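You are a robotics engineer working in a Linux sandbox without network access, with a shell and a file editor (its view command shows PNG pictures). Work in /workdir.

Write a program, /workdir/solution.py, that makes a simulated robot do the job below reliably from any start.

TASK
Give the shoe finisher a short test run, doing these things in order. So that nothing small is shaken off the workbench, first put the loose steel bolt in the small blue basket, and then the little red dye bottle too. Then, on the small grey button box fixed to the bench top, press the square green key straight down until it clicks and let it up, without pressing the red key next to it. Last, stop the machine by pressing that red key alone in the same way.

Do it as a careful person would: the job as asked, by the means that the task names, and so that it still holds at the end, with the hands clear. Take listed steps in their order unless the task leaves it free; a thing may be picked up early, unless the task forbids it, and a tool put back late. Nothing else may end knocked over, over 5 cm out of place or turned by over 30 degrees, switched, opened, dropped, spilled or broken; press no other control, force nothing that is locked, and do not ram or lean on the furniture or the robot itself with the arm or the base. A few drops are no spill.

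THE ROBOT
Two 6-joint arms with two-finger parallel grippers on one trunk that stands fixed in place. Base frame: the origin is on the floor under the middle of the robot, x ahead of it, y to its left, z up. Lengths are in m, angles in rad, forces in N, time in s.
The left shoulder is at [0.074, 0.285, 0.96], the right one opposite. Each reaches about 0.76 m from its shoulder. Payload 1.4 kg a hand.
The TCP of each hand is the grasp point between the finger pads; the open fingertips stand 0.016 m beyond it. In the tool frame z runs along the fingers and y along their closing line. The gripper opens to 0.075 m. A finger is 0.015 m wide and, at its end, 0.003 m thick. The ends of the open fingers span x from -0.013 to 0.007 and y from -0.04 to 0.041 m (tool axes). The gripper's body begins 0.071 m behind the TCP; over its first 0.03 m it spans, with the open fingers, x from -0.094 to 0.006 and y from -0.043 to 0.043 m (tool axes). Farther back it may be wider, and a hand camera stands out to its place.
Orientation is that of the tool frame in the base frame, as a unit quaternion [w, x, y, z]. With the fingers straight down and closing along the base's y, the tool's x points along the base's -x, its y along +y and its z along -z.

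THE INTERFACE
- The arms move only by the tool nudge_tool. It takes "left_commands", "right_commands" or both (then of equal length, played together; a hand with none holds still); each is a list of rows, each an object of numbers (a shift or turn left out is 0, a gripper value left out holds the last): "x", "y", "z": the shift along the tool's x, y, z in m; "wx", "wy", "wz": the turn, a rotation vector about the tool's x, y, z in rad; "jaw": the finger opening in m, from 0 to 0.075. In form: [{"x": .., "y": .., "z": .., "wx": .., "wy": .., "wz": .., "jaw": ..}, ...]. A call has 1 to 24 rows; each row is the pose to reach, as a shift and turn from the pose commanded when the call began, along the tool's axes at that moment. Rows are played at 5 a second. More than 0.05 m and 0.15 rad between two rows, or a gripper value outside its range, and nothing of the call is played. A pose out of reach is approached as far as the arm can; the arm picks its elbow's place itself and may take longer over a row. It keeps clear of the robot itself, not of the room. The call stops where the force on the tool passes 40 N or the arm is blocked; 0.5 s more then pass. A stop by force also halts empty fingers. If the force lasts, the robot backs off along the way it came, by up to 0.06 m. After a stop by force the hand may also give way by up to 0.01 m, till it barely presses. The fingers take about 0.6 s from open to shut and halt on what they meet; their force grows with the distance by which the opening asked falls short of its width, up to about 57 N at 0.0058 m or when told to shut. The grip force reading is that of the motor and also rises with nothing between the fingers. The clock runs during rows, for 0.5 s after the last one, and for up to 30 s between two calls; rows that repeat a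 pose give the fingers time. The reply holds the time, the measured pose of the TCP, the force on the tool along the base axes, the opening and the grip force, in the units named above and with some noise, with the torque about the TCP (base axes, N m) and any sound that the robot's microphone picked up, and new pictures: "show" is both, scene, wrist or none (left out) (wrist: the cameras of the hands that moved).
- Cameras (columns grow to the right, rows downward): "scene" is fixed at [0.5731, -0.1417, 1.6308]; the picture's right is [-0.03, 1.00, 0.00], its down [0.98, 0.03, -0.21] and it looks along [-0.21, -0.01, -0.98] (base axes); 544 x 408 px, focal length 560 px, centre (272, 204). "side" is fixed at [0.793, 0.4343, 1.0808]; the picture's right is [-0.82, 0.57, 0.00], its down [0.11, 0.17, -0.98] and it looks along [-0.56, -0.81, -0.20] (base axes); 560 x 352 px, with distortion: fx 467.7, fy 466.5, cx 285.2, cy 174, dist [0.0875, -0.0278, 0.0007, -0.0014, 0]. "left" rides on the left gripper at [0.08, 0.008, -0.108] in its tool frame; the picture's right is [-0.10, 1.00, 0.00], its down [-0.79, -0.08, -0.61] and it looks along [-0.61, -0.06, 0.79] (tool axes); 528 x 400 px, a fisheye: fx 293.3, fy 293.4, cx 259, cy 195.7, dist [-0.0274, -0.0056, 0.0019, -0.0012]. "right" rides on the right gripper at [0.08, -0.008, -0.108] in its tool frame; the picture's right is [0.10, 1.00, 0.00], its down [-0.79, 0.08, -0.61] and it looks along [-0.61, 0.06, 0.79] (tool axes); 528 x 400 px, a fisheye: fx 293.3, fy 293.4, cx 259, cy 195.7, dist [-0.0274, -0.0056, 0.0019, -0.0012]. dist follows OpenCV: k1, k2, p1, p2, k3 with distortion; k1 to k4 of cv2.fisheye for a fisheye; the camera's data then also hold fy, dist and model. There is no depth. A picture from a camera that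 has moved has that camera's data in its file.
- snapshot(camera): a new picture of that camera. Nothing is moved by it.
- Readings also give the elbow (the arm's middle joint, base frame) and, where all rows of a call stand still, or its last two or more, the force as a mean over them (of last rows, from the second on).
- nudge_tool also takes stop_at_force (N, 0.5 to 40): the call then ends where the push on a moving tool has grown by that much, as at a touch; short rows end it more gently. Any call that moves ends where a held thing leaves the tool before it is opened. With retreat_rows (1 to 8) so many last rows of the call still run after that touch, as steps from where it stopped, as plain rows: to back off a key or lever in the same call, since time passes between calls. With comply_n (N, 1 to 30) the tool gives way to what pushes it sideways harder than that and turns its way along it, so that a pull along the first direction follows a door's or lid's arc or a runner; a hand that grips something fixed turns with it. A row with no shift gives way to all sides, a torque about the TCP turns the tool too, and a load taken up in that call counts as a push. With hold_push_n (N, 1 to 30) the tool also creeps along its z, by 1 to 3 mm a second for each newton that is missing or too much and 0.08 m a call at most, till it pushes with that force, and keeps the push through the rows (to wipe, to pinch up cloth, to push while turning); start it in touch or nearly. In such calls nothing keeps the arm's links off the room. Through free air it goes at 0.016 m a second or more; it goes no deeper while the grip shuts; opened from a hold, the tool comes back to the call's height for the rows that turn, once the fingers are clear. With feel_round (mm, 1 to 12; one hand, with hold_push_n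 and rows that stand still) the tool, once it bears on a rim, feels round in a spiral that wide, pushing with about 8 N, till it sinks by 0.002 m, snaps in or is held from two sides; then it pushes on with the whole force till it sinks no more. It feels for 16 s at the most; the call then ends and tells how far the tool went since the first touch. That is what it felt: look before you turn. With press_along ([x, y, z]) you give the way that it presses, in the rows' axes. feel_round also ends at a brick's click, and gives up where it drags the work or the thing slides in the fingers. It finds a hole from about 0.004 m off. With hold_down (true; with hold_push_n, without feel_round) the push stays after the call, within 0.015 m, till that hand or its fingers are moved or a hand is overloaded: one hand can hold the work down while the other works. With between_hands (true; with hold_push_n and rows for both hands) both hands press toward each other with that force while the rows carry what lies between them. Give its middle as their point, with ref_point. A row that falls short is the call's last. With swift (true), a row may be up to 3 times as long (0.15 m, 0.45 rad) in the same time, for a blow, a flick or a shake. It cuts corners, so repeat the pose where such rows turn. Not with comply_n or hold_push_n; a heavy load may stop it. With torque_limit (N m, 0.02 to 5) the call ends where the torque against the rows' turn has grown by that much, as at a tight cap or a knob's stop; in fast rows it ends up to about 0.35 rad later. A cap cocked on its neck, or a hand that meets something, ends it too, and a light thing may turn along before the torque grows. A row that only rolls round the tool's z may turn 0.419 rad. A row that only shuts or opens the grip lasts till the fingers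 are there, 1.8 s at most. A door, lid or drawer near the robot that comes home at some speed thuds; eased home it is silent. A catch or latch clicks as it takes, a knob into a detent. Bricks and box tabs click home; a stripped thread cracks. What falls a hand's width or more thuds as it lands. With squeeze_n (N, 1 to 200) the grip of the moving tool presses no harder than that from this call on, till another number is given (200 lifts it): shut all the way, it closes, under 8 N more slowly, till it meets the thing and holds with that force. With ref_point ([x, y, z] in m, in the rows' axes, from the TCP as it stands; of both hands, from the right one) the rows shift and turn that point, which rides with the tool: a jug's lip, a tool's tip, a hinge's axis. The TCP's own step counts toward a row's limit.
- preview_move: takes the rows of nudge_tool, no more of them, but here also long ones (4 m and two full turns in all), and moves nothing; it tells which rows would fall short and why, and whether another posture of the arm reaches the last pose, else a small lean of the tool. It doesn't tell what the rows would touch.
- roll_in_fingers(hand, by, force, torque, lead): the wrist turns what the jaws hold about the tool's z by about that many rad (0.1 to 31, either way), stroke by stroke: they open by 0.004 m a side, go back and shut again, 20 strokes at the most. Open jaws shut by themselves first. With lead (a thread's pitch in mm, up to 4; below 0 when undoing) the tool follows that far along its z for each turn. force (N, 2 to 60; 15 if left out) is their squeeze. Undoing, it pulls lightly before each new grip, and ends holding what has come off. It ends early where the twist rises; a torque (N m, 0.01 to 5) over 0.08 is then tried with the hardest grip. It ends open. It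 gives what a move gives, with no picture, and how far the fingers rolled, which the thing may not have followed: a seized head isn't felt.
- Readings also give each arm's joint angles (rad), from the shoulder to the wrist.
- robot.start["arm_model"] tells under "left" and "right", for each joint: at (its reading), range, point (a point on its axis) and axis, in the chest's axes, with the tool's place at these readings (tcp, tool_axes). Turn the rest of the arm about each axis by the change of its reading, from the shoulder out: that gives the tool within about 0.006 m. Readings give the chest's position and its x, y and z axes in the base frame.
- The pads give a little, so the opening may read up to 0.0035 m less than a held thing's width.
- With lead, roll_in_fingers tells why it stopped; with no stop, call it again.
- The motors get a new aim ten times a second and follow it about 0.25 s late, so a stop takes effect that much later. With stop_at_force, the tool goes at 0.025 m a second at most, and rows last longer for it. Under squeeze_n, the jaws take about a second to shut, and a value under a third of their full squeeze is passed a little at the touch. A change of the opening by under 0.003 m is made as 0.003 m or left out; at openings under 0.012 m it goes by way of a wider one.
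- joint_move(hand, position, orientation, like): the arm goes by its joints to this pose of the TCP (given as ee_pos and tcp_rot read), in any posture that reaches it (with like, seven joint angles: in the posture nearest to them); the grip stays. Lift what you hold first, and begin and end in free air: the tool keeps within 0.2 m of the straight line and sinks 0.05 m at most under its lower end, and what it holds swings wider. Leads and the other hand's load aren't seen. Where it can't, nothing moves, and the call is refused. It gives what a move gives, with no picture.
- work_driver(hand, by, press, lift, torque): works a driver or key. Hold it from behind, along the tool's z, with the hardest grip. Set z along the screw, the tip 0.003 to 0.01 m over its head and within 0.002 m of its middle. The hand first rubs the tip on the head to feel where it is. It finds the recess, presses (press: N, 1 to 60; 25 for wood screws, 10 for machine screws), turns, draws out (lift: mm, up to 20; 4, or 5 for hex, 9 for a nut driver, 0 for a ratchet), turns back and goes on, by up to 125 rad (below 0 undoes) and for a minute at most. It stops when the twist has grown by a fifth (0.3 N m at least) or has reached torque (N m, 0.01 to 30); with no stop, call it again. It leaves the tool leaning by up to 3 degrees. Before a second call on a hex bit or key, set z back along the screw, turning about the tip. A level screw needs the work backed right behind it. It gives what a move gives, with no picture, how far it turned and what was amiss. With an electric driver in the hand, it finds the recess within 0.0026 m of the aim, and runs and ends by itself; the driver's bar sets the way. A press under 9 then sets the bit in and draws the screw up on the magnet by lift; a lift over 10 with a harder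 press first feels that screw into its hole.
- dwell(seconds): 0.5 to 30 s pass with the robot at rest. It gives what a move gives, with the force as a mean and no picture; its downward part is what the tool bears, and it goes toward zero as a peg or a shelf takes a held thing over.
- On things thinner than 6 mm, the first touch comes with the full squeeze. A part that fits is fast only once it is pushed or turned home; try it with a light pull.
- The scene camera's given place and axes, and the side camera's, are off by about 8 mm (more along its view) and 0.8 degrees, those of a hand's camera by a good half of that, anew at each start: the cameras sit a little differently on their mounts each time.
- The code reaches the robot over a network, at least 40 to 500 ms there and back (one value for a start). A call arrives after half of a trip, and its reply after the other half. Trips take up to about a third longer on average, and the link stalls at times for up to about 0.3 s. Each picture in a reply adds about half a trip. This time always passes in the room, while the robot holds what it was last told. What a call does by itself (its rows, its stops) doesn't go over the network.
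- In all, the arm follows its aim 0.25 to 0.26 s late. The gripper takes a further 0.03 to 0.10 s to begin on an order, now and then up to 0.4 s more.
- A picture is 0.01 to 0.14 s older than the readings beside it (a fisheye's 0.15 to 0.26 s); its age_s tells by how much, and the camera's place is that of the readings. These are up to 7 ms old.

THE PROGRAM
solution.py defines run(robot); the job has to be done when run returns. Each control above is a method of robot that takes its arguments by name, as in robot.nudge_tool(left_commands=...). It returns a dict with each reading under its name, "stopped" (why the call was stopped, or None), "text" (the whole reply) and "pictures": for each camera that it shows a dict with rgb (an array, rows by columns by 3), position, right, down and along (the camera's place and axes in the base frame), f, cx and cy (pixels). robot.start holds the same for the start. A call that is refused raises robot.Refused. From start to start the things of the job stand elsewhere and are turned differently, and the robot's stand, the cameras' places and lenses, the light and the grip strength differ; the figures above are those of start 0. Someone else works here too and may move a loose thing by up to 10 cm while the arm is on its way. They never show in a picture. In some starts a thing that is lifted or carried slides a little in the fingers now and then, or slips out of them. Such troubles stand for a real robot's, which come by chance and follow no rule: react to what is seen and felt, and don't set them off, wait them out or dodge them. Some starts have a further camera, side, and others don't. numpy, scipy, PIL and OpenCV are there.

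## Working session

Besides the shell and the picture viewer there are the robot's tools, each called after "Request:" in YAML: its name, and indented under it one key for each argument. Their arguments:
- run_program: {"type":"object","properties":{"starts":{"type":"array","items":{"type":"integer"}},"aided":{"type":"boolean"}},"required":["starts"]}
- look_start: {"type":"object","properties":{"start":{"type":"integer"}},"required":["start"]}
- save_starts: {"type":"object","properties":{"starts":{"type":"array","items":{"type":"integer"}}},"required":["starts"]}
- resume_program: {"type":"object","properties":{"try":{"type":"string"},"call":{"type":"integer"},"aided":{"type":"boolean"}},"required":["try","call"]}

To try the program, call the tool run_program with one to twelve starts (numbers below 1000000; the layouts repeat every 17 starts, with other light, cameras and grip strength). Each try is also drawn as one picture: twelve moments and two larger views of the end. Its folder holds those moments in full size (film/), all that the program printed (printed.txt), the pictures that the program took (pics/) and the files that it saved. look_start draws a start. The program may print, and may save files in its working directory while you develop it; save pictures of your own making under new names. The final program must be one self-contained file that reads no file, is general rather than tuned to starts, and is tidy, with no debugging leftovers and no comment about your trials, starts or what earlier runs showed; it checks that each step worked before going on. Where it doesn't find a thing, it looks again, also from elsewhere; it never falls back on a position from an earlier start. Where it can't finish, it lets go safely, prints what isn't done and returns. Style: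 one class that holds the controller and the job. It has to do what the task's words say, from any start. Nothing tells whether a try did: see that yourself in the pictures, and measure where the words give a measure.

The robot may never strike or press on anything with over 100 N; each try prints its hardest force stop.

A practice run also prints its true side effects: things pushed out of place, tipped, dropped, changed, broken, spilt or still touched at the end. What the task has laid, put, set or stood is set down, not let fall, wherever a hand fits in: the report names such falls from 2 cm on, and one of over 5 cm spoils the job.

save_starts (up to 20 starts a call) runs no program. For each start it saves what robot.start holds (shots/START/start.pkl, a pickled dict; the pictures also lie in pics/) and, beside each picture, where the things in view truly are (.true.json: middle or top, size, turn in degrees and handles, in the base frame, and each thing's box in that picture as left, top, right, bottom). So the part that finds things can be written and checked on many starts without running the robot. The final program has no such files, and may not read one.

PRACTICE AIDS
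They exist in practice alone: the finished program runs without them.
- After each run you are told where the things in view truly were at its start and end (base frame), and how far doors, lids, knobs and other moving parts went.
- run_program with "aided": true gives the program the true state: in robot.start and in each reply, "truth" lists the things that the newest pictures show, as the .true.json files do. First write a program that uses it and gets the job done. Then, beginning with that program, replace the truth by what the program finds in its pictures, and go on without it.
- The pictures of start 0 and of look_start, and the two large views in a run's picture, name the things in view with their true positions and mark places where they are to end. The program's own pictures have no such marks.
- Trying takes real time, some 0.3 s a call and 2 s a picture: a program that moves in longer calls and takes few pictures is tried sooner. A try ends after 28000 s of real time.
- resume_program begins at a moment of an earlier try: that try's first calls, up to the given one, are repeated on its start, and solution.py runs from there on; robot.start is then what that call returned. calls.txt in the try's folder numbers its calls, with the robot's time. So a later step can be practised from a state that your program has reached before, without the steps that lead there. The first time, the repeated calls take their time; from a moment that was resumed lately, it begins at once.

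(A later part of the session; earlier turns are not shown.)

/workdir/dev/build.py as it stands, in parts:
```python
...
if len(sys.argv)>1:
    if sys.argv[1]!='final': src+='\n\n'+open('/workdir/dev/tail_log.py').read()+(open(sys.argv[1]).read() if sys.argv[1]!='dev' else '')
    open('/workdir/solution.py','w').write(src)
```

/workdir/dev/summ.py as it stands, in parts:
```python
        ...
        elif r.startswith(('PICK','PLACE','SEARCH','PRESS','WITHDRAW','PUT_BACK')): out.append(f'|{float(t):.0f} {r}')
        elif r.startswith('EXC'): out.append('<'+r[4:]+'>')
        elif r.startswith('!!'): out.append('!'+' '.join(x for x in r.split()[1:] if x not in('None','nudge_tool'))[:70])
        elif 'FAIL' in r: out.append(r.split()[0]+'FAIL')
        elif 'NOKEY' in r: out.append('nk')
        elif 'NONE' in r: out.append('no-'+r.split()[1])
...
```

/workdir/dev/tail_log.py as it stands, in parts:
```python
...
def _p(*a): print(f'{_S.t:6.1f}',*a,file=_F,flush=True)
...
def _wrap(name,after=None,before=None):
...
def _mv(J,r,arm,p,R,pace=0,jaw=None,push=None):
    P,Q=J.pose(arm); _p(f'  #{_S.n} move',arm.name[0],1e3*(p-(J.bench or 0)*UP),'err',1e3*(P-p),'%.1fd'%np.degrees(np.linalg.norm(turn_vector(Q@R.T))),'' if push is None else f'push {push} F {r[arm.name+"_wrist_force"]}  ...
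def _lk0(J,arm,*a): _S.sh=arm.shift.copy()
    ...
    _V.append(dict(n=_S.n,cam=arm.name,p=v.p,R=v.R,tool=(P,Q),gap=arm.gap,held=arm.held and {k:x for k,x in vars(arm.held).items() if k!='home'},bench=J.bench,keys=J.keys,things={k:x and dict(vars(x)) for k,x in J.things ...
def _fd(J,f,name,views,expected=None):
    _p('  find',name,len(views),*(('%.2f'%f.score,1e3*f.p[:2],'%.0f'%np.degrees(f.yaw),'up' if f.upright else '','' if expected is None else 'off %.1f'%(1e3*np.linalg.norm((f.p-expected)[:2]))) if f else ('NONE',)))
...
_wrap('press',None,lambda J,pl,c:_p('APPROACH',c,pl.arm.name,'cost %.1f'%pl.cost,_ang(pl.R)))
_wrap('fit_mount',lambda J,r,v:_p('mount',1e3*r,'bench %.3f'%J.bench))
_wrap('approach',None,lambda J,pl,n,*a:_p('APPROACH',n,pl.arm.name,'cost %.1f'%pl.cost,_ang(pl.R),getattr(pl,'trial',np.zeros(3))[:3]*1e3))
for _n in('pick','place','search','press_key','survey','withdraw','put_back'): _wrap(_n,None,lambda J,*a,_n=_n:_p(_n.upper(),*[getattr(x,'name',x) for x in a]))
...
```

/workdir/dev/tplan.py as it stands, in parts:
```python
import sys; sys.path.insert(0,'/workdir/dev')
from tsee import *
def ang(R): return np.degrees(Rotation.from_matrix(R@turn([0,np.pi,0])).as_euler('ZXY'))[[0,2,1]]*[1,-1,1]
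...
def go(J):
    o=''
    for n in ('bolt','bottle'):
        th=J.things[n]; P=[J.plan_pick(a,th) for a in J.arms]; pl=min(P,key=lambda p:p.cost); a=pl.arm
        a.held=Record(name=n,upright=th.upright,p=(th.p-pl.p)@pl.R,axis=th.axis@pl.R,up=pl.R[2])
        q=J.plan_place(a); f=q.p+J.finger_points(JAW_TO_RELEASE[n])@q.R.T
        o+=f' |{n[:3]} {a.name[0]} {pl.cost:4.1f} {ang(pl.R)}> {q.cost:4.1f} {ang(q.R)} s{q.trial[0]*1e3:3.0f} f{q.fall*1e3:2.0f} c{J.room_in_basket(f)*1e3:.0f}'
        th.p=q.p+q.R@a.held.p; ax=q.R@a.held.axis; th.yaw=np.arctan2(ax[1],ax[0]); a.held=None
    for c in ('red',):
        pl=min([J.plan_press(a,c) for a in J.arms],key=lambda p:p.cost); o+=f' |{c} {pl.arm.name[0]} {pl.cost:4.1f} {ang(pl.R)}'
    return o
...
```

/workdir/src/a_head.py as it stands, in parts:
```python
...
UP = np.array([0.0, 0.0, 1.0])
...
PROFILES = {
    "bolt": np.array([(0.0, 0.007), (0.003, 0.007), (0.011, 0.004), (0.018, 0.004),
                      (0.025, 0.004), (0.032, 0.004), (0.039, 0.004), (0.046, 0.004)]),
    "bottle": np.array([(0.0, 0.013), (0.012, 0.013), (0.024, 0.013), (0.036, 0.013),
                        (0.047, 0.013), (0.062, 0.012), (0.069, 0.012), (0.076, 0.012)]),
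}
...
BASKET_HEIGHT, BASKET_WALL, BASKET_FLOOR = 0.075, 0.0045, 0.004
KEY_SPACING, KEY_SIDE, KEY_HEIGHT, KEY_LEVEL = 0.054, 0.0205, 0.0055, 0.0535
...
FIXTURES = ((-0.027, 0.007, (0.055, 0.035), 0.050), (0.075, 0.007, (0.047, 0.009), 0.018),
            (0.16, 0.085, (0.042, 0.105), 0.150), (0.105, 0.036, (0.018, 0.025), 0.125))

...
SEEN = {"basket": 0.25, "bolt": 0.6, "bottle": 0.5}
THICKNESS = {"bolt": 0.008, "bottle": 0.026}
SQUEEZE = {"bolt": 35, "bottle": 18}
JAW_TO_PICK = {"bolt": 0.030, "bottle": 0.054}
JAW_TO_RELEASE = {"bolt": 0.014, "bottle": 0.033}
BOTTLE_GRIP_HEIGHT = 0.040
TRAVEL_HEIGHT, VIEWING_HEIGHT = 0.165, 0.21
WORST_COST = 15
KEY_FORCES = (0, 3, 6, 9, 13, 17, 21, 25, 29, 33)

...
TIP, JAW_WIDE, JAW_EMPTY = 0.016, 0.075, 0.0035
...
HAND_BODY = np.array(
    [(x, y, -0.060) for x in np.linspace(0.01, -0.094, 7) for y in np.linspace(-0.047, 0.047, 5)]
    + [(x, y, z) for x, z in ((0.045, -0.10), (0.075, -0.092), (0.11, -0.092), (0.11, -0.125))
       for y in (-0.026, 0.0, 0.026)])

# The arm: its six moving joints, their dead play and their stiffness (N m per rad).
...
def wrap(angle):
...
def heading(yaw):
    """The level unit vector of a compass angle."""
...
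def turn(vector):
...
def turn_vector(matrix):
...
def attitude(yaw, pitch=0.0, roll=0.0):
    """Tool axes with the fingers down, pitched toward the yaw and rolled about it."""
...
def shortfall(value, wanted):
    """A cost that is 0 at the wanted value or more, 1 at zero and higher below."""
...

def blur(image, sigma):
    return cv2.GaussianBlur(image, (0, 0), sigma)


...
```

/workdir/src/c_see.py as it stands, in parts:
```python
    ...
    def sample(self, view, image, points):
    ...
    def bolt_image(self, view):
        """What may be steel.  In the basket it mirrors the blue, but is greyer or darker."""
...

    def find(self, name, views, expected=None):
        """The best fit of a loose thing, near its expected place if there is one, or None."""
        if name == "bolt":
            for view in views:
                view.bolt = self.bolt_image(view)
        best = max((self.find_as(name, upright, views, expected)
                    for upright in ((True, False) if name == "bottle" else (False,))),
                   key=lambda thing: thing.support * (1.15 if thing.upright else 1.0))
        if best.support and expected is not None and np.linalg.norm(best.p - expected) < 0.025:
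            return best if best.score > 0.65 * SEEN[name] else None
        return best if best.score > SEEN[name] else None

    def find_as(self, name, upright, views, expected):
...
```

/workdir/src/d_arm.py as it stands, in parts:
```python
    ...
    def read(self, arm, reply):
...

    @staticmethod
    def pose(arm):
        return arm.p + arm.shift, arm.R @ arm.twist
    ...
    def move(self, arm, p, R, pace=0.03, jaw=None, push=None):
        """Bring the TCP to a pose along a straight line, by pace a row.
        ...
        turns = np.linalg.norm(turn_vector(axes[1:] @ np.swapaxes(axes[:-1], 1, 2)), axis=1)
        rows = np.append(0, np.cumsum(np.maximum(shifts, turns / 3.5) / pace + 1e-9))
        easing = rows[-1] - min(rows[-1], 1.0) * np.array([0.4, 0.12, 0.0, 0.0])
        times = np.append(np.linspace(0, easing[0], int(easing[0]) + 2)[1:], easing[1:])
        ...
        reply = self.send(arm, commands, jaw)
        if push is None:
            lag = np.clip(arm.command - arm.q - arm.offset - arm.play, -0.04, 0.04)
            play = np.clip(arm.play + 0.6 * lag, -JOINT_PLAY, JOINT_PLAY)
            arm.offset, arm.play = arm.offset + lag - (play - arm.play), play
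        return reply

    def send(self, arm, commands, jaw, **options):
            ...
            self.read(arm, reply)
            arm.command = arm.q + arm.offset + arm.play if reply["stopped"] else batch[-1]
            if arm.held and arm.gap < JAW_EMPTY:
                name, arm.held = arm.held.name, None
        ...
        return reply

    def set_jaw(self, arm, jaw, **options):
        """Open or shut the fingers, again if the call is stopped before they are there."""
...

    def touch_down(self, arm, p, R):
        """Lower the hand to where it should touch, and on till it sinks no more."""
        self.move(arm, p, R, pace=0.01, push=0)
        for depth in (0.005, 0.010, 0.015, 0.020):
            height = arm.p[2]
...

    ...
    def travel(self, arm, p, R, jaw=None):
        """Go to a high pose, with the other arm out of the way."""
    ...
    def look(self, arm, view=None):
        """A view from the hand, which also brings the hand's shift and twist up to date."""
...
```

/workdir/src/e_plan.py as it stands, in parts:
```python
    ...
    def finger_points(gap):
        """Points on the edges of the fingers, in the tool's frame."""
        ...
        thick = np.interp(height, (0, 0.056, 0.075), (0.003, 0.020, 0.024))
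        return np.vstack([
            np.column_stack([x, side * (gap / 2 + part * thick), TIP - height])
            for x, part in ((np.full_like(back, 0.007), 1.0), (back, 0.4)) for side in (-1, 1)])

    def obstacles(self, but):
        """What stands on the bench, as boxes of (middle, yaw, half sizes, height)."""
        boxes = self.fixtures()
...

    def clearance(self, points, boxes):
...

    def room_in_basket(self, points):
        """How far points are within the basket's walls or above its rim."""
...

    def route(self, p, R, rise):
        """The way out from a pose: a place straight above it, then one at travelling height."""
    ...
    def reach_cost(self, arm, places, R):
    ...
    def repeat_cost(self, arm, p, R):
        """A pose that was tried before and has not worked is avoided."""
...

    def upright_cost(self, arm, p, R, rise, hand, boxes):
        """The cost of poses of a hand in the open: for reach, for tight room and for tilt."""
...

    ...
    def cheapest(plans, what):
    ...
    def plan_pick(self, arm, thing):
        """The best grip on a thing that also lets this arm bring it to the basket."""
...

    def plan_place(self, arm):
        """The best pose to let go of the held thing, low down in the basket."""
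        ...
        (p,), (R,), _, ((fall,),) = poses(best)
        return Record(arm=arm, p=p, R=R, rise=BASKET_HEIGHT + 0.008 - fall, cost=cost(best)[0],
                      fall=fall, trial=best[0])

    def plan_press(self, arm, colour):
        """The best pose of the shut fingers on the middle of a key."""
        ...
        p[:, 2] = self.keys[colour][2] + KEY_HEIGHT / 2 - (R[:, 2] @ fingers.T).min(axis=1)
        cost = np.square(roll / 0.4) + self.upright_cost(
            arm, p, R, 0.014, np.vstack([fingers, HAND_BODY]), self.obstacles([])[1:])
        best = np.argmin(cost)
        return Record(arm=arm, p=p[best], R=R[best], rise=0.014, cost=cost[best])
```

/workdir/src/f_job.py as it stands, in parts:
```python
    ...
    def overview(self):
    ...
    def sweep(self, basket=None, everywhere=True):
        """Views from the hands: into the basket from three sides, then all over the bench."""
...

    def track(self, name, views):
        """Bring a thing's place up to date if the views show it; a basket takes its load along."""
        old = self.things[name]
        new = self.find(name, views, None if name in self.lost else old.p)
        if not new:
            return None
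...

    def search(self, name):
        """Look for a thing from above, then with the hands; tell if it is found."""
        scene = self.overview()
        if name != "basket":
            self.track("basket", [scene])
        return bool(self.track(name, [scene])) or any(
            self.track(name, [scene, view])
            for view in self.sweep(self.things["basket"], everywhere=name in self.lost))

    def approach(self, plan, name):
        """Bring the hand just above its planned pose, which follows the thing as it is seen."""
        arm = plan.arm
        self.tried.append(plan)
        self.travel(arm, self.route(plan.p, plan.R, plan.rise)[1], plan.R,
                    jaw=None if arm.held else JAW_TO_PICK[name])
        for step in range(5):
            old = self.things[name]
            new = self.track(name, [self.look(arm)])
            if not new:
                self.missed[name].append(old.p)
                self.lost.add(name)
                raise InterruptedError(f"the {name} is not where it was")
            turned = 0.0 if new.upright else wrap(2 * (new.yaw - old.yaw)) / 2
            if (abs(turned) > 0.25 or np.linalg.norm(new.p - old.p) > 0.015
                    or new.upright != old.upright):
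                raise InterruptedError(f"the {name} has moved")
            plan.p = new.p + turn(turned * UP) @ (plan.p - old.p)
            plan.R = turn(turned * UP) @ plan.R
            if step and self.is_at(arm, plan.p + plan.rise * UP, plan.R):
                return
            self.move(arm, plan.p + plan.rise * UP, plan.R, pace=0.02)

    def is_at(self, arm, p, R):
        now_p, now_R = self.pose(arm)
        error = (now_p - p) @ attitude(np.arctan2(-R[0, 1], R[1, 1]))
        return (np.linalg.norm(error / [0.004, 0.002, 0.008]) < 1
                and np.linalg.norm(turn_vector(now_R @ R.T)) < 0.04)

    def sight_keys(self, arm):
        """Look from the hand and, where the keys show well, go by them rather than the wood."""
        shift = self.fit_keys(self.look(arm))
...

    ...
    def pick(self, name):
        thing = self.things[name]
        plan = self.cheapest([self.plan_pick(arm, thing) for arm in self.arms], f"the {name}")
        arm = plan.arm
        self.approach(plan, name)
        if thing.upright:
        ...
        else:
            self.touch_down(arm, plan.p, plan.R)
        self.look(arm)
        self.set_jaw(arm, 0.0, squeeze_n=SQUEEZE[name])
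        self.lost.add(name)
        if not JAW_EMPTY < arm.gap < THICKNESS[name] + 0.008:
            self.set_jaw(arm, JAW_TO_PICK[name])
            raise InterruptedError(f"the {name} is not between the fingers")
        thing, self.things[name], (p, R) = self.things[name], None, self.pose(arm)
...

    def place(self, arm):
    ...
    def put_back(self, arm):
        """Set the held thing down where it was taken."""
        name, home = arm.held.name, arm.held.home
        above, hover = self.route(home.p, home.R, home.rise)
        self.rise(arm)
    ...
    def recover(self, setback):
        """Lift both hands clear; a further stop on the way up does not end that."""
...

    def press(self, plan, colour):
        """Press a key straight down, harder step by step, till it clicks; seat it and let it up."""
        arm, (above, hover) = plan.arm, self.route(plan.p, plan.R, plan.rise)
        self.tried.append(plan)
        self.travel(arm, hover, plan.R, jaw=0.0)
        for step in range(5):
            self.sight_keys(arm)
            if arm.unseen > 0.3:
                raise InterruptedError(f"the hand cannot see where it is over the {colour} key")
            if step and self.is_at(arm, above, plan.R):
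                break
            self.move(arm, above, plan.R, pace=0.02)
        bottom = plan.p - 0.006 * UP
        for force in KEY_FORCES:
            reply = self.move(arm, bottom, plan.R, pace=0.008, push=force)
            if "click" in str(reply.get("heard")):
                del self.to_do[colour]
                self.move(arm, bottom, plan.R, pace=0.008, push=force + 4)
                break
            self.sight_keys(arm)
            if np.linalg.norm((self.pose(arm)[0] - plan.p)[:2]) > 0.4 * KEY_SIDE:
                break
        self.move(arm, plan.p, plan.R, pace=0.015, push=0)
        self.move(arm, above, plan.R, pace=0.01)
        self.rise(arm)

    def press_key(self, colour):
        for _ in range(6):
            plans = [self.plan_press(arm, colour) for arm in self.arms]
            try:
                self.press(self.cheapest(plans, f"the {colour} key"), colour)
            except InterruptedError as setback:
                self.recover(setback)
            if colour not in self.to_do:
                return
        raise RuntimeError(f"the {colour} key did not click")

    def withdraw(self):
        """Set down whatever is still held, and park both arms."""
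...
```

View /workdir/view/m.png

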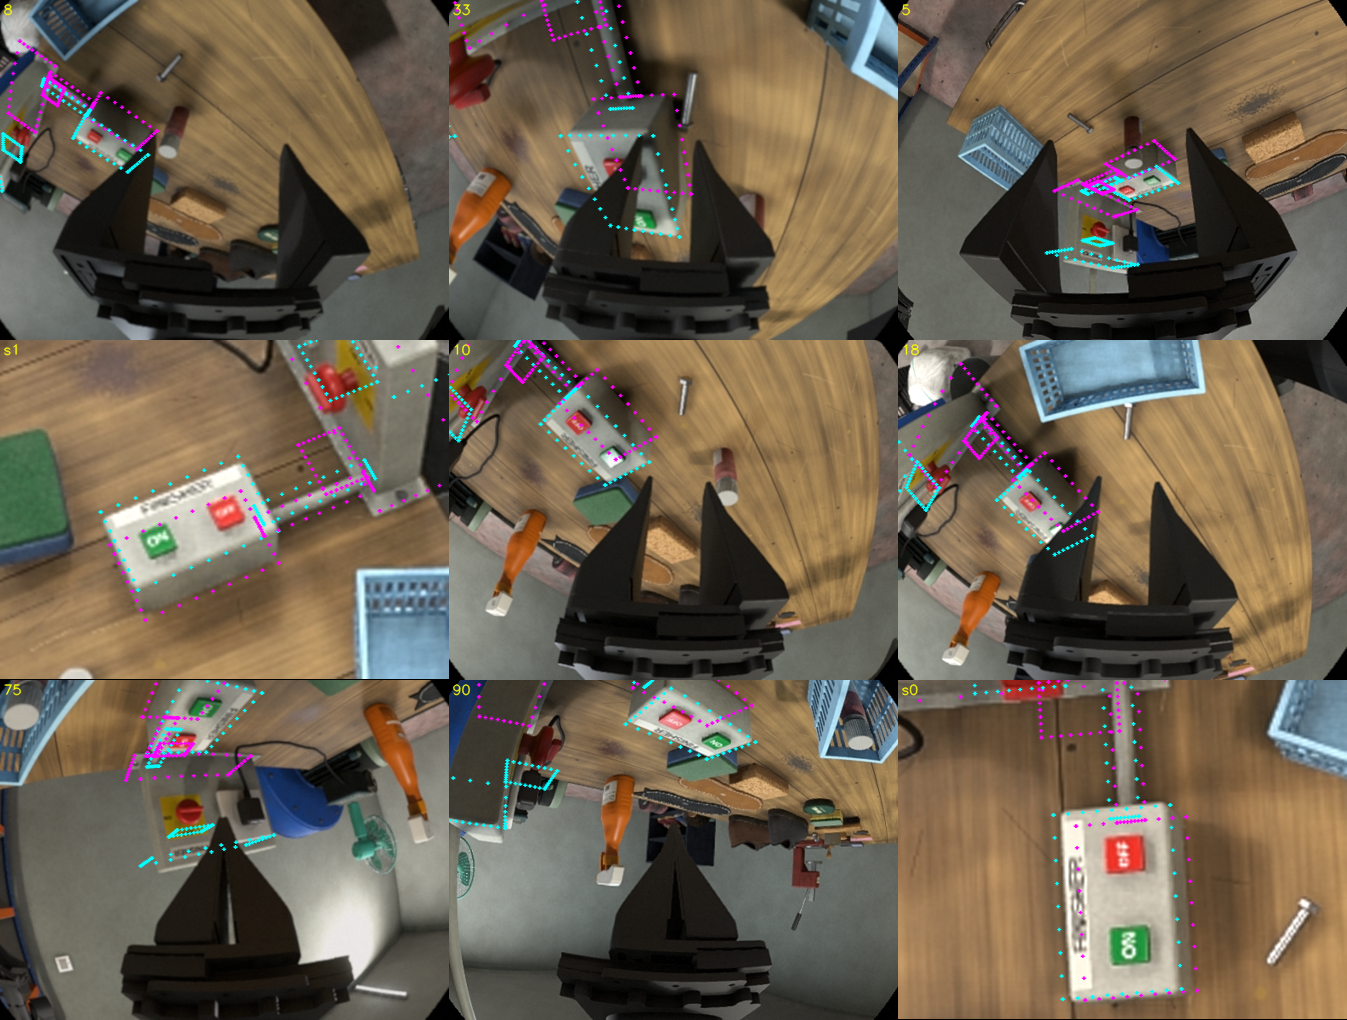

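```bash
cd /workdir && cat > dev/sub.py <<'EOF'
import os; os.chdir('/workdir')
def sub(path, pairs):
    s=open(path).read()
    for a,b in pairs:
        assert s.count(a)==1,(path,a,s.count(a))
        s=s.replace(a,b)
    open(path,'w').write(s)
def block(path,start,end,new):
    s=open(path).read(); i=s.index(start); j=s.index(end,i+1) if end else len(s)
    open(path,'w').write(s[:i]+new+s[j:])
EOF
python - <<'EOF'
import sys; sys.path.insert(0,'/workdir/dev')
from sub import *
sub('src/a_head.py',[
("(0.042, 0.105), 0.150)","(0.042, 0.100), 0.170)"),
('JAW_TO_PICK = {"bolt": 0.030, "bottle": 0.054}','JAWS_TO_PICK = {"bolt": (0.030, 0.018), "bottle": (0.054, 0.038)}'),
("KEY_FORCES = (0, 3, 6, 9, 13, 17, 21, 25, 29, 33)","KEY_FORCES = (9, 14, 20, 26, 32)"),
('''       for y in (-0.026, 0.0, 0.026)])''','''       for y in (-0.026, 0.0, 0.026)]
    + list(product((0.0, -0.09), (-0.04, 0.04), (-0.11, -0.15, -0.19))))'''),
])
sub('src/d_arm.py',[
('''            arm.command = arm.q + arm.offset + arm.play if reply["stopped"] else batch[-1]
''','''            arm.command = arm.q if reply["stopped"] else batch[-1]
'''),
('''        if push is None:
            lag =''','''        if push is None:
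            if arm.p[2] - p[2] > 0.005 and reply[f"{arm.name}_wrist_force"][2] > 7:
                raise InterruptedError("the hand has met something on its way")
            lag ='''),
('''    def touch_down(self, arm, p, R):
        """Lower the hand to where it should touch, and on till it sinks no more."""
        self.move(arm, p, R, pace=0.01, push=0)
''','''    def touch_down(self, arm, p, R, early=0.02):
        """Lower the hand to where it should touch, and on till it sinks no more."""
        self.move(arm, p, R, pace=0.01, push=0)
        if self.pose(arm)[0][2] - p[2] > early:
            raise InterruptedError("the hand has touched too early")
'''),
])
block('src/e_plan.py','        return np.vstack([\n            np.column_stack([x, side','    def obstacles','''        return np.vstack([
            np.column_stack([0.007 + (back - 0.007) * share,
                             side * (gap / 2 + (1 - 0.6 * share) * thick), TIP - height])
            for share in (0.0, 0.3, 0.65, 1.0) for side in (-1, 1)])

''')
block('src/e_plan.py','    def upright_cost(','    @staticmethod\n    def cheapest','''    def pose_cost(self, arm, p, R, rise, fingers, boxes):
        """The cost of poses of a hand in the open: for reach, for tight room and for tilt."""
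        hand = np.vstack([fingers, HAND_BODY]) @ np.swapaxes(R, 1, 2)
        above, hover = self.route(p, R, rise)
        clear = np.minimum(self.clearance(hand + p[:, None], boxes),
                           self.clearance(hand[:, len(fingers):] + hover[:, None], boxes))
        return (self.reach_cost(arm, (p, above, hover), R) + self.repeat_cost(arm, p, R)
                + 2 * shortfall(clear, 0.02) + 3 * shortfall(clear, 0.005) + 4 * (1 + R[:, 2, 2]))

''')
block('src/e_plan.py','    @staticmethod\n    def cheapest','    def plan_place','''    def plan_pick(self, arm, thing, jaw):
        """The best grip on a thing that also lets this arm bring it to the basket."""
        if thing.upright:
            yaws, rolls, slides = np.arange(0, 2 * np.pi, np.pi / 12), [0.0], [0.0]
        else:
            yaws, rolls = thing.yaw + np.array([0, np.pi]), np.linspace(-0.5, 0.5, 11)
            slides = (-0.01, 0.0, 0.008, 0.015)
        yaw, pitch, roll, slide = np.transpose(list(
            product(yaws, np.linspace(-0.5, 0.9, 21), rolls, slides)))
        R, fingers = attitude(yaw, pitch, roll), self.finger_points(jaw)
        p = thing.p + np.outer(slide, thing.axis) - R @ [-0.001, 0.0, TIP - 0.005]
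        p[:, 2] = (self.bench + BOTTLE_GRIP_HEIGHT * thing.upright
                   - (R[:, 2] @ fingers.T).min(axis=1))
        rise = 0.045 if thing.upright else 0.014 + 1.4 * PROFILES[thing.name][0, 1]
        cost = (self.pose_cost(arm, p, R, rise, fingers, self.obstacles([thing.name]))
                + 2 * np.square(roll / 0.4) + np.square(slide / np.where(slide > 0, 0.014, 0.008))
                + 3 * shortfall(jaw - THICKNESS[thing.name], 0.022))
        basket = self.things["basket"].p
        toward = np.arctan2(*(basket - arm.base)[1::-1])
        entry = np.tile(basket + 0.14 * UP - 0.015 * heading(toward), (len(p), 1))
        tilt = np.minimum(pitch + (0.0 if thing.upright else 0.6), 0.9)
        cost += 0.7 * self.reach_cost(arm, [entry], attitude(toward, tilt))
        best = np.argmin(cost)
        return Record(arm=arm, p=p[best], R=R[best], rise=rise, jaw=jaw, cost=cost[best])

''')
sub('src/e_plan.py',[
('''        cost = np.square(roll / 0.4) + self.upright_cost(
            arm, p, R, 0.014, np.vstack([fingers, HAND_BODY]), self.obstacles([])[1:])
''','''        cost = np.square(roll / 0.4) + self.pose_cost(arm, p, R, 0.014, fingers, self.obstacles([])[1:])
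'''),
("rise=BASKET_HEIGHT + 0.008 - fall, cost=cost(best)[0],","rise=BASKET_HEIGHT + 0.008 - fall, jaw=None, cost=cost(best)[0],"),
('''    def room_in_basket(''','''    def is_hidden(self, view, thing):
        """Whether the view can't show much of a bolt or bottle at its known place."""
        length = PROFILES[thing.name][-1, 0]
        points = thing.p + np.outer(np.linspace(-0.45, 0.45, 7) * length, thing.axis)
        sight = np.linspace(points, view.p, 40, axis=1)
        image = self.bolt_image(view) if thing.name == "bolt" else view.thing
        return np.mean((self.clearance(sight, self.obstacles([thing.name])) < 0)
                       | np.isnan(self.sample(view, image, points))) > 0.25

    def room_in_basket('''),
])
sub('src/c_see.py',[
("    def find(self, name, views, expected=None):\n","    def find(self, name, views, expected=None, lenient=False):\n"),
('''        if best.support and expected is not None and np.linalg.norm(best.p - expected) < 0.025:
            return best if best.score > 0.65 * SEEN[name] else None
        return best if best.score > SEEN[name] else None
''','''        if best.support and expected is not None and np.linalg.norm(best.p - expected) < 0.025:
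            lenient = True
        return best if best.score > (0.65 if lenient else 1.0) * SEEN[name] else None
''')])
block('src/f_job.py','    def search(','    def sight_keys','''    def search(self, name):
        """Look for a thing from above, then with the hands; tell if it is found.

        At last a fainter likeness will do, near the place where it was."""
        views = [self.overview()]
        if name != "basket":
            self.track("basket", views)
        if self.track(name, views):
            return True
        for view in self.sweep(self.things["basket"], everywhere=name in self.lost):
            views.append(view)
            if self.track(name, [views[0], view]):
                return True
        return bool(name in self.lost and self.things[name] and self.track(name, views, lenient=True))

    def approach(self, plan, name):
        """Bring the hand just above its planned pose, which follows the thing as it is seen."""
        arm = plan.arm
        self.tried.append(plan)
        self.travel(arm, self.route(plan.p, plan.R, plan.rise)[1], plan.R, jaw=plan.jaw)
        for slack in SLACKS:
            old, view = self.things[name], self.look(arm)
            new = old if name != "basket" and self.is_hidden(view, old) else self.track(name, [view])
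            if not new:
                self.missed[name].append(old.p)
                self.lost.add(name)
                raise InterruptedError(f"the {name} is not where it was")
            turned = 0.0 if new.upright else wrap(2 * (new.yaw - old.yaw)) / 2
            if (abs(turned) > 0.25 or np.linalg.norm(new.p - old.p) > 0.015
                    or new.upright != old.upright):
                raise InterruptedError(f"the {name} has moved")
            plan.p = new.p + turn(turned * UP) @ (plan.p - old.p)
            plan.R = turn(turned * UP) @ plan.R
            if self.align(plan, slack):
                return
        raise InterruptedError(f"the hand does not come to rest over the {name}")

    def align(self, plan, slack):
        """Tell if the hand is just above its planned pose; if it is not, move it there."""
        above, (p, R) = plan.p + plan.rise * UP, self.pose(plan.arm)
        error = (p - above) @ attitude(np.arctan2(-R[0, 1], R[1, 1])) / [0.004, 0.002, 0.008]
        if max(np.linalg.norm(error), np.linalg.norm(turn_vector(R @ plan.R.T)) / 0.04) < slack:
            return True
        self.move(plan.arm, above, plan.R, pace=0.02)
        return False

''')
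sub('src/a_head.py',[("WORST_COST = 15\n","WORST_COST = 15  # of a plan that is still carried out\nSLACKS = (1, 1, 1, 1.3, 1.7, 2.2, 3)  # how closely the hand has to be aligned, look by look\n")])
sub('src/f_job.py',[
("    def track(self, name, views):","    def track(self, name, views, lenient=False):"),
("        new = self.find(name, views, None if name in self.lost else old.p)\n",
 "        expected = None if name in self.lost and not lenient else old.p\n        new = self.find(name, views, expected, lenient)\n"),
('''        plan = self.cheapest([self.plan_pick(arm, thing) for arm in self.arms], f"the {name}")
        arm = plan.arm
''','''        plan = cheapest(self.plan_pick(arm, thing, jaw)
                        for arm, jaw in product(self.arms, JAWS_TO_PICK[name]))
        if plan.cost > WORST_COST:
            self.missed[name].append(thing.p)
            self.lost.add(name)
            raise InterruptedError(f"no hand can get at what looks like the {name}")
        arm = plan.arm
'''),
('''            self.touch_down(arm, plan.p, plan.R)
        self.look(arm)
        self.set_jaw(arm, 0.0''','''            self.touch_down(arm, plan.p, plan.R, early=0.012)
        self.look(arm)
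        self.set_jaw(arm, 0.0'''),
('''            self.set_jaw(arm, JAW_TO_PICK[name])
            raise''','''            self.set_jaw(arm, plan.jaw)
            self.missed[name].append(thing.p)
            raise'''),
('''        name, home = arm.held.name, arm.held.home
''','''        home = arm.held.home
'''),
("        self.set_jaw(arm, JAW_TO_PICK[name])\n        self.rise(arm)","        self.set_jaw(arm, home.jaw)\n        self.rise(arm)"),
])
block('src/f_job.py','    def press(','    def withdraw','''    def press(self, plan, colour):
        """Press a key straight down, harder step by step till it clicks, and let it up."""
        arm, (above, hover) = plan.arm, self.route(plan.p, plan.R, plan.rise)
        self.tried.append(plan)
        self.travel(arm, hover, plan.R, jaw=0.0)
        for slack in SLACKS:
            self.sight_keys(arm)
            if self.align(plan, slack) and arm.unseen < 0.3:
                break
        else:
            raise InterruptedError(f"the hand is not surely over the {colour} key")
        for force in KEY_FORCES:
            reply = self.move(arm, plan.p - 0.005 * UP, plan.R, pace=0.006, push=force)
            if "click" in str(reply.get("heard")):
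                del self.to_do[colour]
                break
            self.sight_keys(arm)
            if np.linalg.norm((self.pose(arm)[0] - plan.p)[:2]) > 0.4 * KEY_SIDE:
                break
        self.move(arm, plan.p, plan.R, pace=0.015, push=0)
        self.move(arm, above, plan.R, pace=0.01)
        self.rise(arm)

    def press_key(self, colour):
        for _ in range(6):
            plan = cheapest(self.plan_press(arm, colour) for arm in self.arms)
            if plan.cost > WORST_COST:
                raise RuntimeError(f"no hand can get at the {colour} key")
            try:
                self.press(plan, colour)
            except InterruptedError as setback:
                self.recover(setback)
            if colour not in self.to_do:
                return
        raise RuntimeError(f"the {colour} key did not click")

''')
sub('src/a_head.py',[("def blur(image, sigma):",'''def cheapest(plans):
    return min(plans, key=lambda plan: plan.cost)


def blur(image, sigma):''')])
s=open('dev/tail_log.py').read()
s=s.replace("'' if push is None else f'push","f'Fz {r[arm.name+\"_wrist_force\"][2]}' if push is None else f'push").replace("def _fd(J,f,name,views,expected=None):","def _fd(J,f,name,views,expected=None,lenient=False):")
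s=s.replace("_wrap('fit_mount'","_wrap('is_hidden',lambda J,r,v,t:r and _p('  HIDDEN',t.name))\n_wrap('fit_mount'",1).replace("getattr(pl,'trial',np.zeros(3))[:3]*1e3))","getattr(pl,'trial',np.zeros(3))[:3]*1e3,pl.jaw))")
open('dev/tail_log.py','w').write(s)
sub('dev/summ.py',[("        elif 'NOKEY' in r","        elif 'HIDDEN' in r: out.append('hid')\n        elif 'NOKEY' in r"),("out.append('<'+r[4:]+'>')","out.append('<'+r[4:60]+'>')"),("[:70])","[:30])")])
sub('dev/tplan.py',[("P=[J.plan_pick(a,th) for a in J.arms]","P=[J.plan_pick(a,th,j) for a in J.arms for j in JAWS_TO_PICK[n]]"),("{pl.cost:4.1f} {ang(pl.R)}>","{pl.cost:4.1f} {ang(pl.R)}j{pl.jaw*1e3:.0f}>")])
EOF
python dev/build.py dev; python dev/tplan.py | cut -c1-200
```

```text
 0  |bol r  0.3 [ 3. 19.  0.]j30>  1.1 [-26.   5.  -0.] s-25 f 3 c4 |bot r  0.2 [30. 19.  0.]j54>  0.1 [74. 19. -0.] s 25 f 0 c8 |red r  0.5 [11. 28.  0.] 5s
 1  |bol r  0.1 [43.  7.  0.]j30>  1.1 [75. -2. -4.] s-25 f 6 c4 |bot r  0.3 [45. 23.  0.]j54>  0.2 [-13.  23.  -0.] s 25 f 0 c8 |red r  0.6 [23. 32.  0.] 5s
 2  |bol l  0.7 [36.  7.  0.]j30>  0.9 [-8.  2. -1.] s-25 f 4 c4 |bot l  0.0 [45.  3.  0.]j54>  0.2 [73.  3. -1.] s 23 f 0 c6 |red r  0.3 [23. 24.  0.] 5s
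 3  |bol r  2.0 [46. 11.  6.]j30>  1.0 [16.  3.  2.] s 25 f 3 c4 |bot l  0.2 [-30.  19.   0.]j54>  0.2 [-79.  20.   0.] s-23 f 0 c7 |red r  0.8 [34. 36.  0.] 5s
 4  |bol l  0.9 [-70.   7.  11.]j30>  2.0 [-30.  26.   0.] s-26 f 5 c4 |bot l  0.6 [30. 28.  0.]j54>  4.9 [-47.  30.   0.] s 21 f 0 c2 |red r  0.5 [11. 28.  0.] 5s
 5  |bol r  0.9 [50. 11. -6.]j30>  1.1 [-23.   5.  -4.] s-24 f 6 c4 |bot r  0.5 [30. 28.  0.]j54>  0.2 [71. 27.  0.] s 24 f 0 c7 |red r  0.5 [11. 28.  0.] 5s
 6  |bol l  0.0 [-106.    3.    0.]j30>  2.6 [-29.  28.  -5.] s-27 f 6 c3 |bot l  0.7 [-75.  36.   0.]j54>  3.5 [-44.  36.   1.] s 19 f 0 c2 |red r  1.6 [-11.  48.  11.] 4s
 7  |bol l  0.0 [29.  3.  0.]j30>  1.9 [-39.  21.  -3.] s-23 f 8 c4 |bot l  0.5 [-45.  28.   0.]j54>  3.2 [-37.  29.  -0.] s 24 f 0 c2 |red r  0.6 [34. 32.  0.] 4s
 8  |bol l  0.1 [-130.  -13.    0.]j30>  1.4 [-58.   7.   5.] s 25 f 5 c4 |bot l  0.1 [-15.  11.   0.]j54>  2.7 [38. 13. -2.] s-19 f 0 c7 |red r  0.8 [23. 36.  0.] 5s
 9  |bol l  0.8 [-94.  28.   6.]j30>  1.1 [-17.  18.  -0.] s-25 f 5 c4 |bot l  0.3 [-75.  19.   0.]j54>  5.3 [-45.  22.   1.] s 20 f 0 c2 |red r  0.6 [23. 32.  0.] 4s
10  |bol l  0.0 [-113.   -1.    0.]j30>  1.4 [-151.   10.   10.] s-25 f 6 c4 |bot l  0.1 [30. 15.  0.]j54>  0.4 [-52.  16.  -0.] s 20 f 0 c7 |red r  0.3 [23. 24.  0.] 5s
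11  |bol l  0.0 [-3. -1.  0.]j30>  1.4 [-19.  11.  -5.] s-24 f 6 c4 |bot l  0.1 [-45.  11.   0.]j54>  3.2 [-118.   13.    2.] s 20 f 0 c7 |red r  0.2 [11. 20.  0.] 5s
12  |bol l  0.1 [ 82. -13.   0.]j30>  1.0 [-102.   -1.    1.] s 25 f 3 c4 |bot l  0.0 [60. -1.  0.]j54>  0.8 [61. -1.  0.] s-36 f 0 c3 |red r  0.3 [23. 24.  0.] 5s
13  |bol l  0.0 [82. -1.  0.]j30>  1.1 [-47.   7.   0.] s 24 f 5 c4 |bot l  0.0 [-15.  -1.   0.]j54>  0.7 [-141.    0.    0.] s-23 f 0 c4 |red l  0.1 [46. 12.  0.] 5s
14  |bol l  0.0 [75. -1.  0.]j30>  2.4 [ 60.  -0. -13.] s-24 f10 c3 |bot l  0.2 [-0. 19.  0.]j54>  0.4 [-34.  20.   0.] s 20 f 0 c6 |red r  1.3 [34. 48.  0.] 5s
15  |bol r  1.4 [ 72.  15. -11.]j30>  0.9 [ 98.   2. -10.] s-25 f 4 c5 |bot r  0.3 [30. 23.  0.]j54>  0.2 [ 1. 23.  0.] s 25 f 0 c9 |red r  0.5 [11. 28.  0.] 4s
16  |bol l  0.0 [-128.   -1.    0.]j30>  5.1 [ 57.  -5. -18.] s 26 f17 c3 |bot l  0.5 [30. 28.  0.]j54>  0.6 [-39.  28.  -0.] s-27 f 0 c7 |red r  0.4 [46. 24.  0.] 4s
```

```bash
cd /workdir && wc -l src/*.py solution.py && cat src/a_head.py src/b_init.py
```

```text
   126 src/a_head.py
    20 src/b_init.py
   472 src/c_see.py
   186 src/d_arm.py
   159 src/e_plan.py
   272 src/f_job.py
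  1289 solution.py
  2524 total
"""Test run of the shoe finisher.

The bolt and then the dye bottle are set down in the basket; then the green key and the
red key are pressed until each clicks.

The arms' readings are some millimetres and degrees off, so the job is steered by sight.
The scene camera's picture of the bench top serves as a map.  Each picture of a hand camera
is matched to the map's wood grain, which tells where that hand truly is.  Things are found
by fitting the outline of their known shape to the pictures.  All places are in the map's
frame unless they are called readings; lengths are in m and angles in rad.
"""
from contextlib import suppress
from itertools import chain, product
from types import SimpleNamespace as Record

import cv2
import numpy as np
from scipy.spatial.transform import Rotation

UP = np.array([0.0, 0.0, 1.0])

# The things.  Round ones are lists of (distance from the head or foot, radius).
PROFILES = {
    "bolt": np.array([(0.0, 0.007), (0.003, 0.007), (0.011, 0.004), (0.018, 0.004),
                      (0.025, 0.004), (0.032, 0.004), (0.039, 0.004), (0.046, 0.004)]),
    "bottle": np.array([(0.0, 0.013), (0.012, 0.013), (0.024, 0.013), (0.036, 0.013),
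                        (0.047, 0.013), (0.062, 0.012), (0.069, 0.012), (0.076, 0.012)]),
}
BOTTLE_BODY = np.array([(d, 0.013) for d in np.linspace(0.0, 0.052, 7)])
BASKET_HALF = np.array([0.070, 0.036])
BASKET_HEIGHT, BASKET_WALL, BASKET_FLOOR = 0.075, 0.0045, 0.004
KEY_SPACING, KEY_SIDE, KEY_HEIGHT, KEY_LEVEL = 0.054, 0.0205, 0.0055, 0.0535
# The machine's parts: place from the red key (along the keys, across), half sizes, height.
FIXTURES = ((-0.027, 0.007, (0.055, 0.035), 0.050), (0.075, 0.007, (0.047, 0.009), 0.018),
            (0.16, 0.085, (0.042, 0.100), 0.170), (0.105, 0.036, (0.018, 0.025), 0.125))

# How they are handled: least fit to count as seen, thickness, squeeze (N), openings.
SEEN = {"basket": 0.25, "bolt": 0.6, "bottle": 0.5}
THICKNESS = {"bolt": 0.008, "bottle": 0.026}
SQUEEZE = {"bolt": 35, "bottle": 18}
JAWS_TO_PICK = {"bolt": (0.030, 0.018), "bottle": (0.054, 0.038)}
JAW_TO_RELEASE = {"bolt": 0.014, "bottle": 0.033}
BOTTLE_GRIP_HEIGHT = 0.040
TRAVEL_HEIGHT, VIEWING_HEIGHT = 0.165, 0.21
WORST_COST = 15  # of a plan that is still carried out
SLACKS = (1, 1, 1, 1.3, 1.7, 2.2, 3)  # how closely the hand has to be aligned, look by look
KEY_FORCES = (9, 14, 20, 26, 32)

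# The hand.  The outline is (x, thickness, z) of a finger as its camera sees it.
TIP, JAW_WIDE, JAW_EMPTY = 0.016, 0.075, 0.0035
FINGER_OUTLINE = np.array([(7.5, 20.4, -46.8), (7.5, 6.3, -12.6), (7.5, 3.1, 7.2),
                           (6.9, 3.2, 9.2), (9.7, 0.0, 9.2), (-10.1, 0.0, 8.2),
                           (-34.7, 0.0, -28.8)]) / 1000
HAND_BODY = np.array(
    [(x, y, -0.060) for x in np.linspace(0.01, -0.094, 7) for y in np.linspace(-0.047, 0.047, 5)]
    + [(x, y, z) for x, z in ((0.045, -0.10), (0.075, -0.092), (0.11, -0.092), (0.11, -0.125))
       for y in (-0.026, 0.0, 0.026)]
    + list(product((0.0, -0.09), (-0.04, 0.04), (-0.11, -0.15, -0.19))))

# The arm: its six moving joints, their dead play and their stiffness (N m per rad).
ARM_BASE, SHOULDER_OUT = np.array([0.06, 0.3, 0.0]), 0.02
LINKS, WRIST = np.array([0.264, 0.252, 0.074]), np.array([-0.0438, 0.0, -0.166])
JOINT_LIMITS = np.array([(-2.5, -1.53, 0.0, -1.29, -1.5, -2.05),
                         (2.5, 2.05, 2.8, 1.77, 1.5, 2.05)])
JOINT_PLAY = np.array([0.0025, 0.012, 0.0065, 0.0035, 0.0025, 0.003])
JOINT_STIFFNESS = np.array([80.0, 80.0, 80.0, 40.0, 10.0, 10.0])

MAP_STEP, MAP_CORNER, MAP_CELLS = 0.0015, np.array([0.05, -0.8]), (620, 1070)


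def unit(v):
    return v / (np.linalg.norm(v, axis=-1, keepdims=True) + 1e-12)


def dot(a, b):
    return np.sum(a * b, axis=-1)


def wrap(angle):
    return (angle + np.pi) % (2 * np.pi) - np.pi


def heading(yaw):
    """The level unit vector of a compass angle."""
    return np.stack([np.cos(yaw), np.sin(yaw), np.zeros_like(yaw)], axis=-1)


def turn(vector):
    return Rotation.from_rotvec(vector).as_matrix()


def turn_vector(matrix):
    return Rotation.from_matrix(matrix).as_rotvec()


def attitude(yaw, pitch=0.0, roll=0.0):
    """Tool axes with the fingers down, pitched toward the yaw and rolled about it."""
    angles = np.stack(np.broadcast_arrays(yaw, roll, np.pi - pitch), axis=-1)
    return Rotation.from_euler("ZXY", angles).as_matrix()


def shortfall(value, wanted):
    """A cost that is 0 at the wanted value or more, 1 at zero and higher below."""
    return np.square(np.maximum(1 - value / wanted, 0.0))


def cheapest(plans):
    return min(plans, key=lambda plan: plan.cost)


def blur(image, sigma):
    return cv2.GaussianBlur(image, (0, 0), sigma)


def masked_blur(image, mask, sigma):
    return blur(image * mask, sigma) / (blur(mask, sigma) + 1e-5)


def disk(radius):
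    return cv2.getStructuringElement(cv2.MORPH_ELLIPSE, (2 * radius + 1,) * 2)


def ramp(x, low, high):
    return np.clip((x - low) / (high - low), 0.0, 1.0)


class FinisherTestRun:
    """The controller of the two arms and their cameras, and the job itself.

    A setback that is worth another try raises InterruptedError; the end of all tries
    raises RuntimeError."""

    def __init__(self, robot):
        self.robot = robot
        self.random = np.random.default_rng(0)
        self.arms = [self.make_arm(name, side) for name, side in (("left", 1), ("right", -1))]
        self.bench = max(arm.p[2] for arm in self.arms) - 0.25  # a guess, till it is measured
        self.map = self.keys = None
        self.things = dict.fromkeys(SEEN)  # where each was last seen
        self.lost = set(SEEN)  # those that have to be searched for
        self.missed = {name: [] for name in SEEN}  # where a closer look did not show them
        self.tried = []  # the plans that were begun
        self.to_do = {"bolt": "put the bolt in the basket",
                      "bottle": "put the dye bottle in the basket",
                      "green": "press the green key", "red": "press the red key"}
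```

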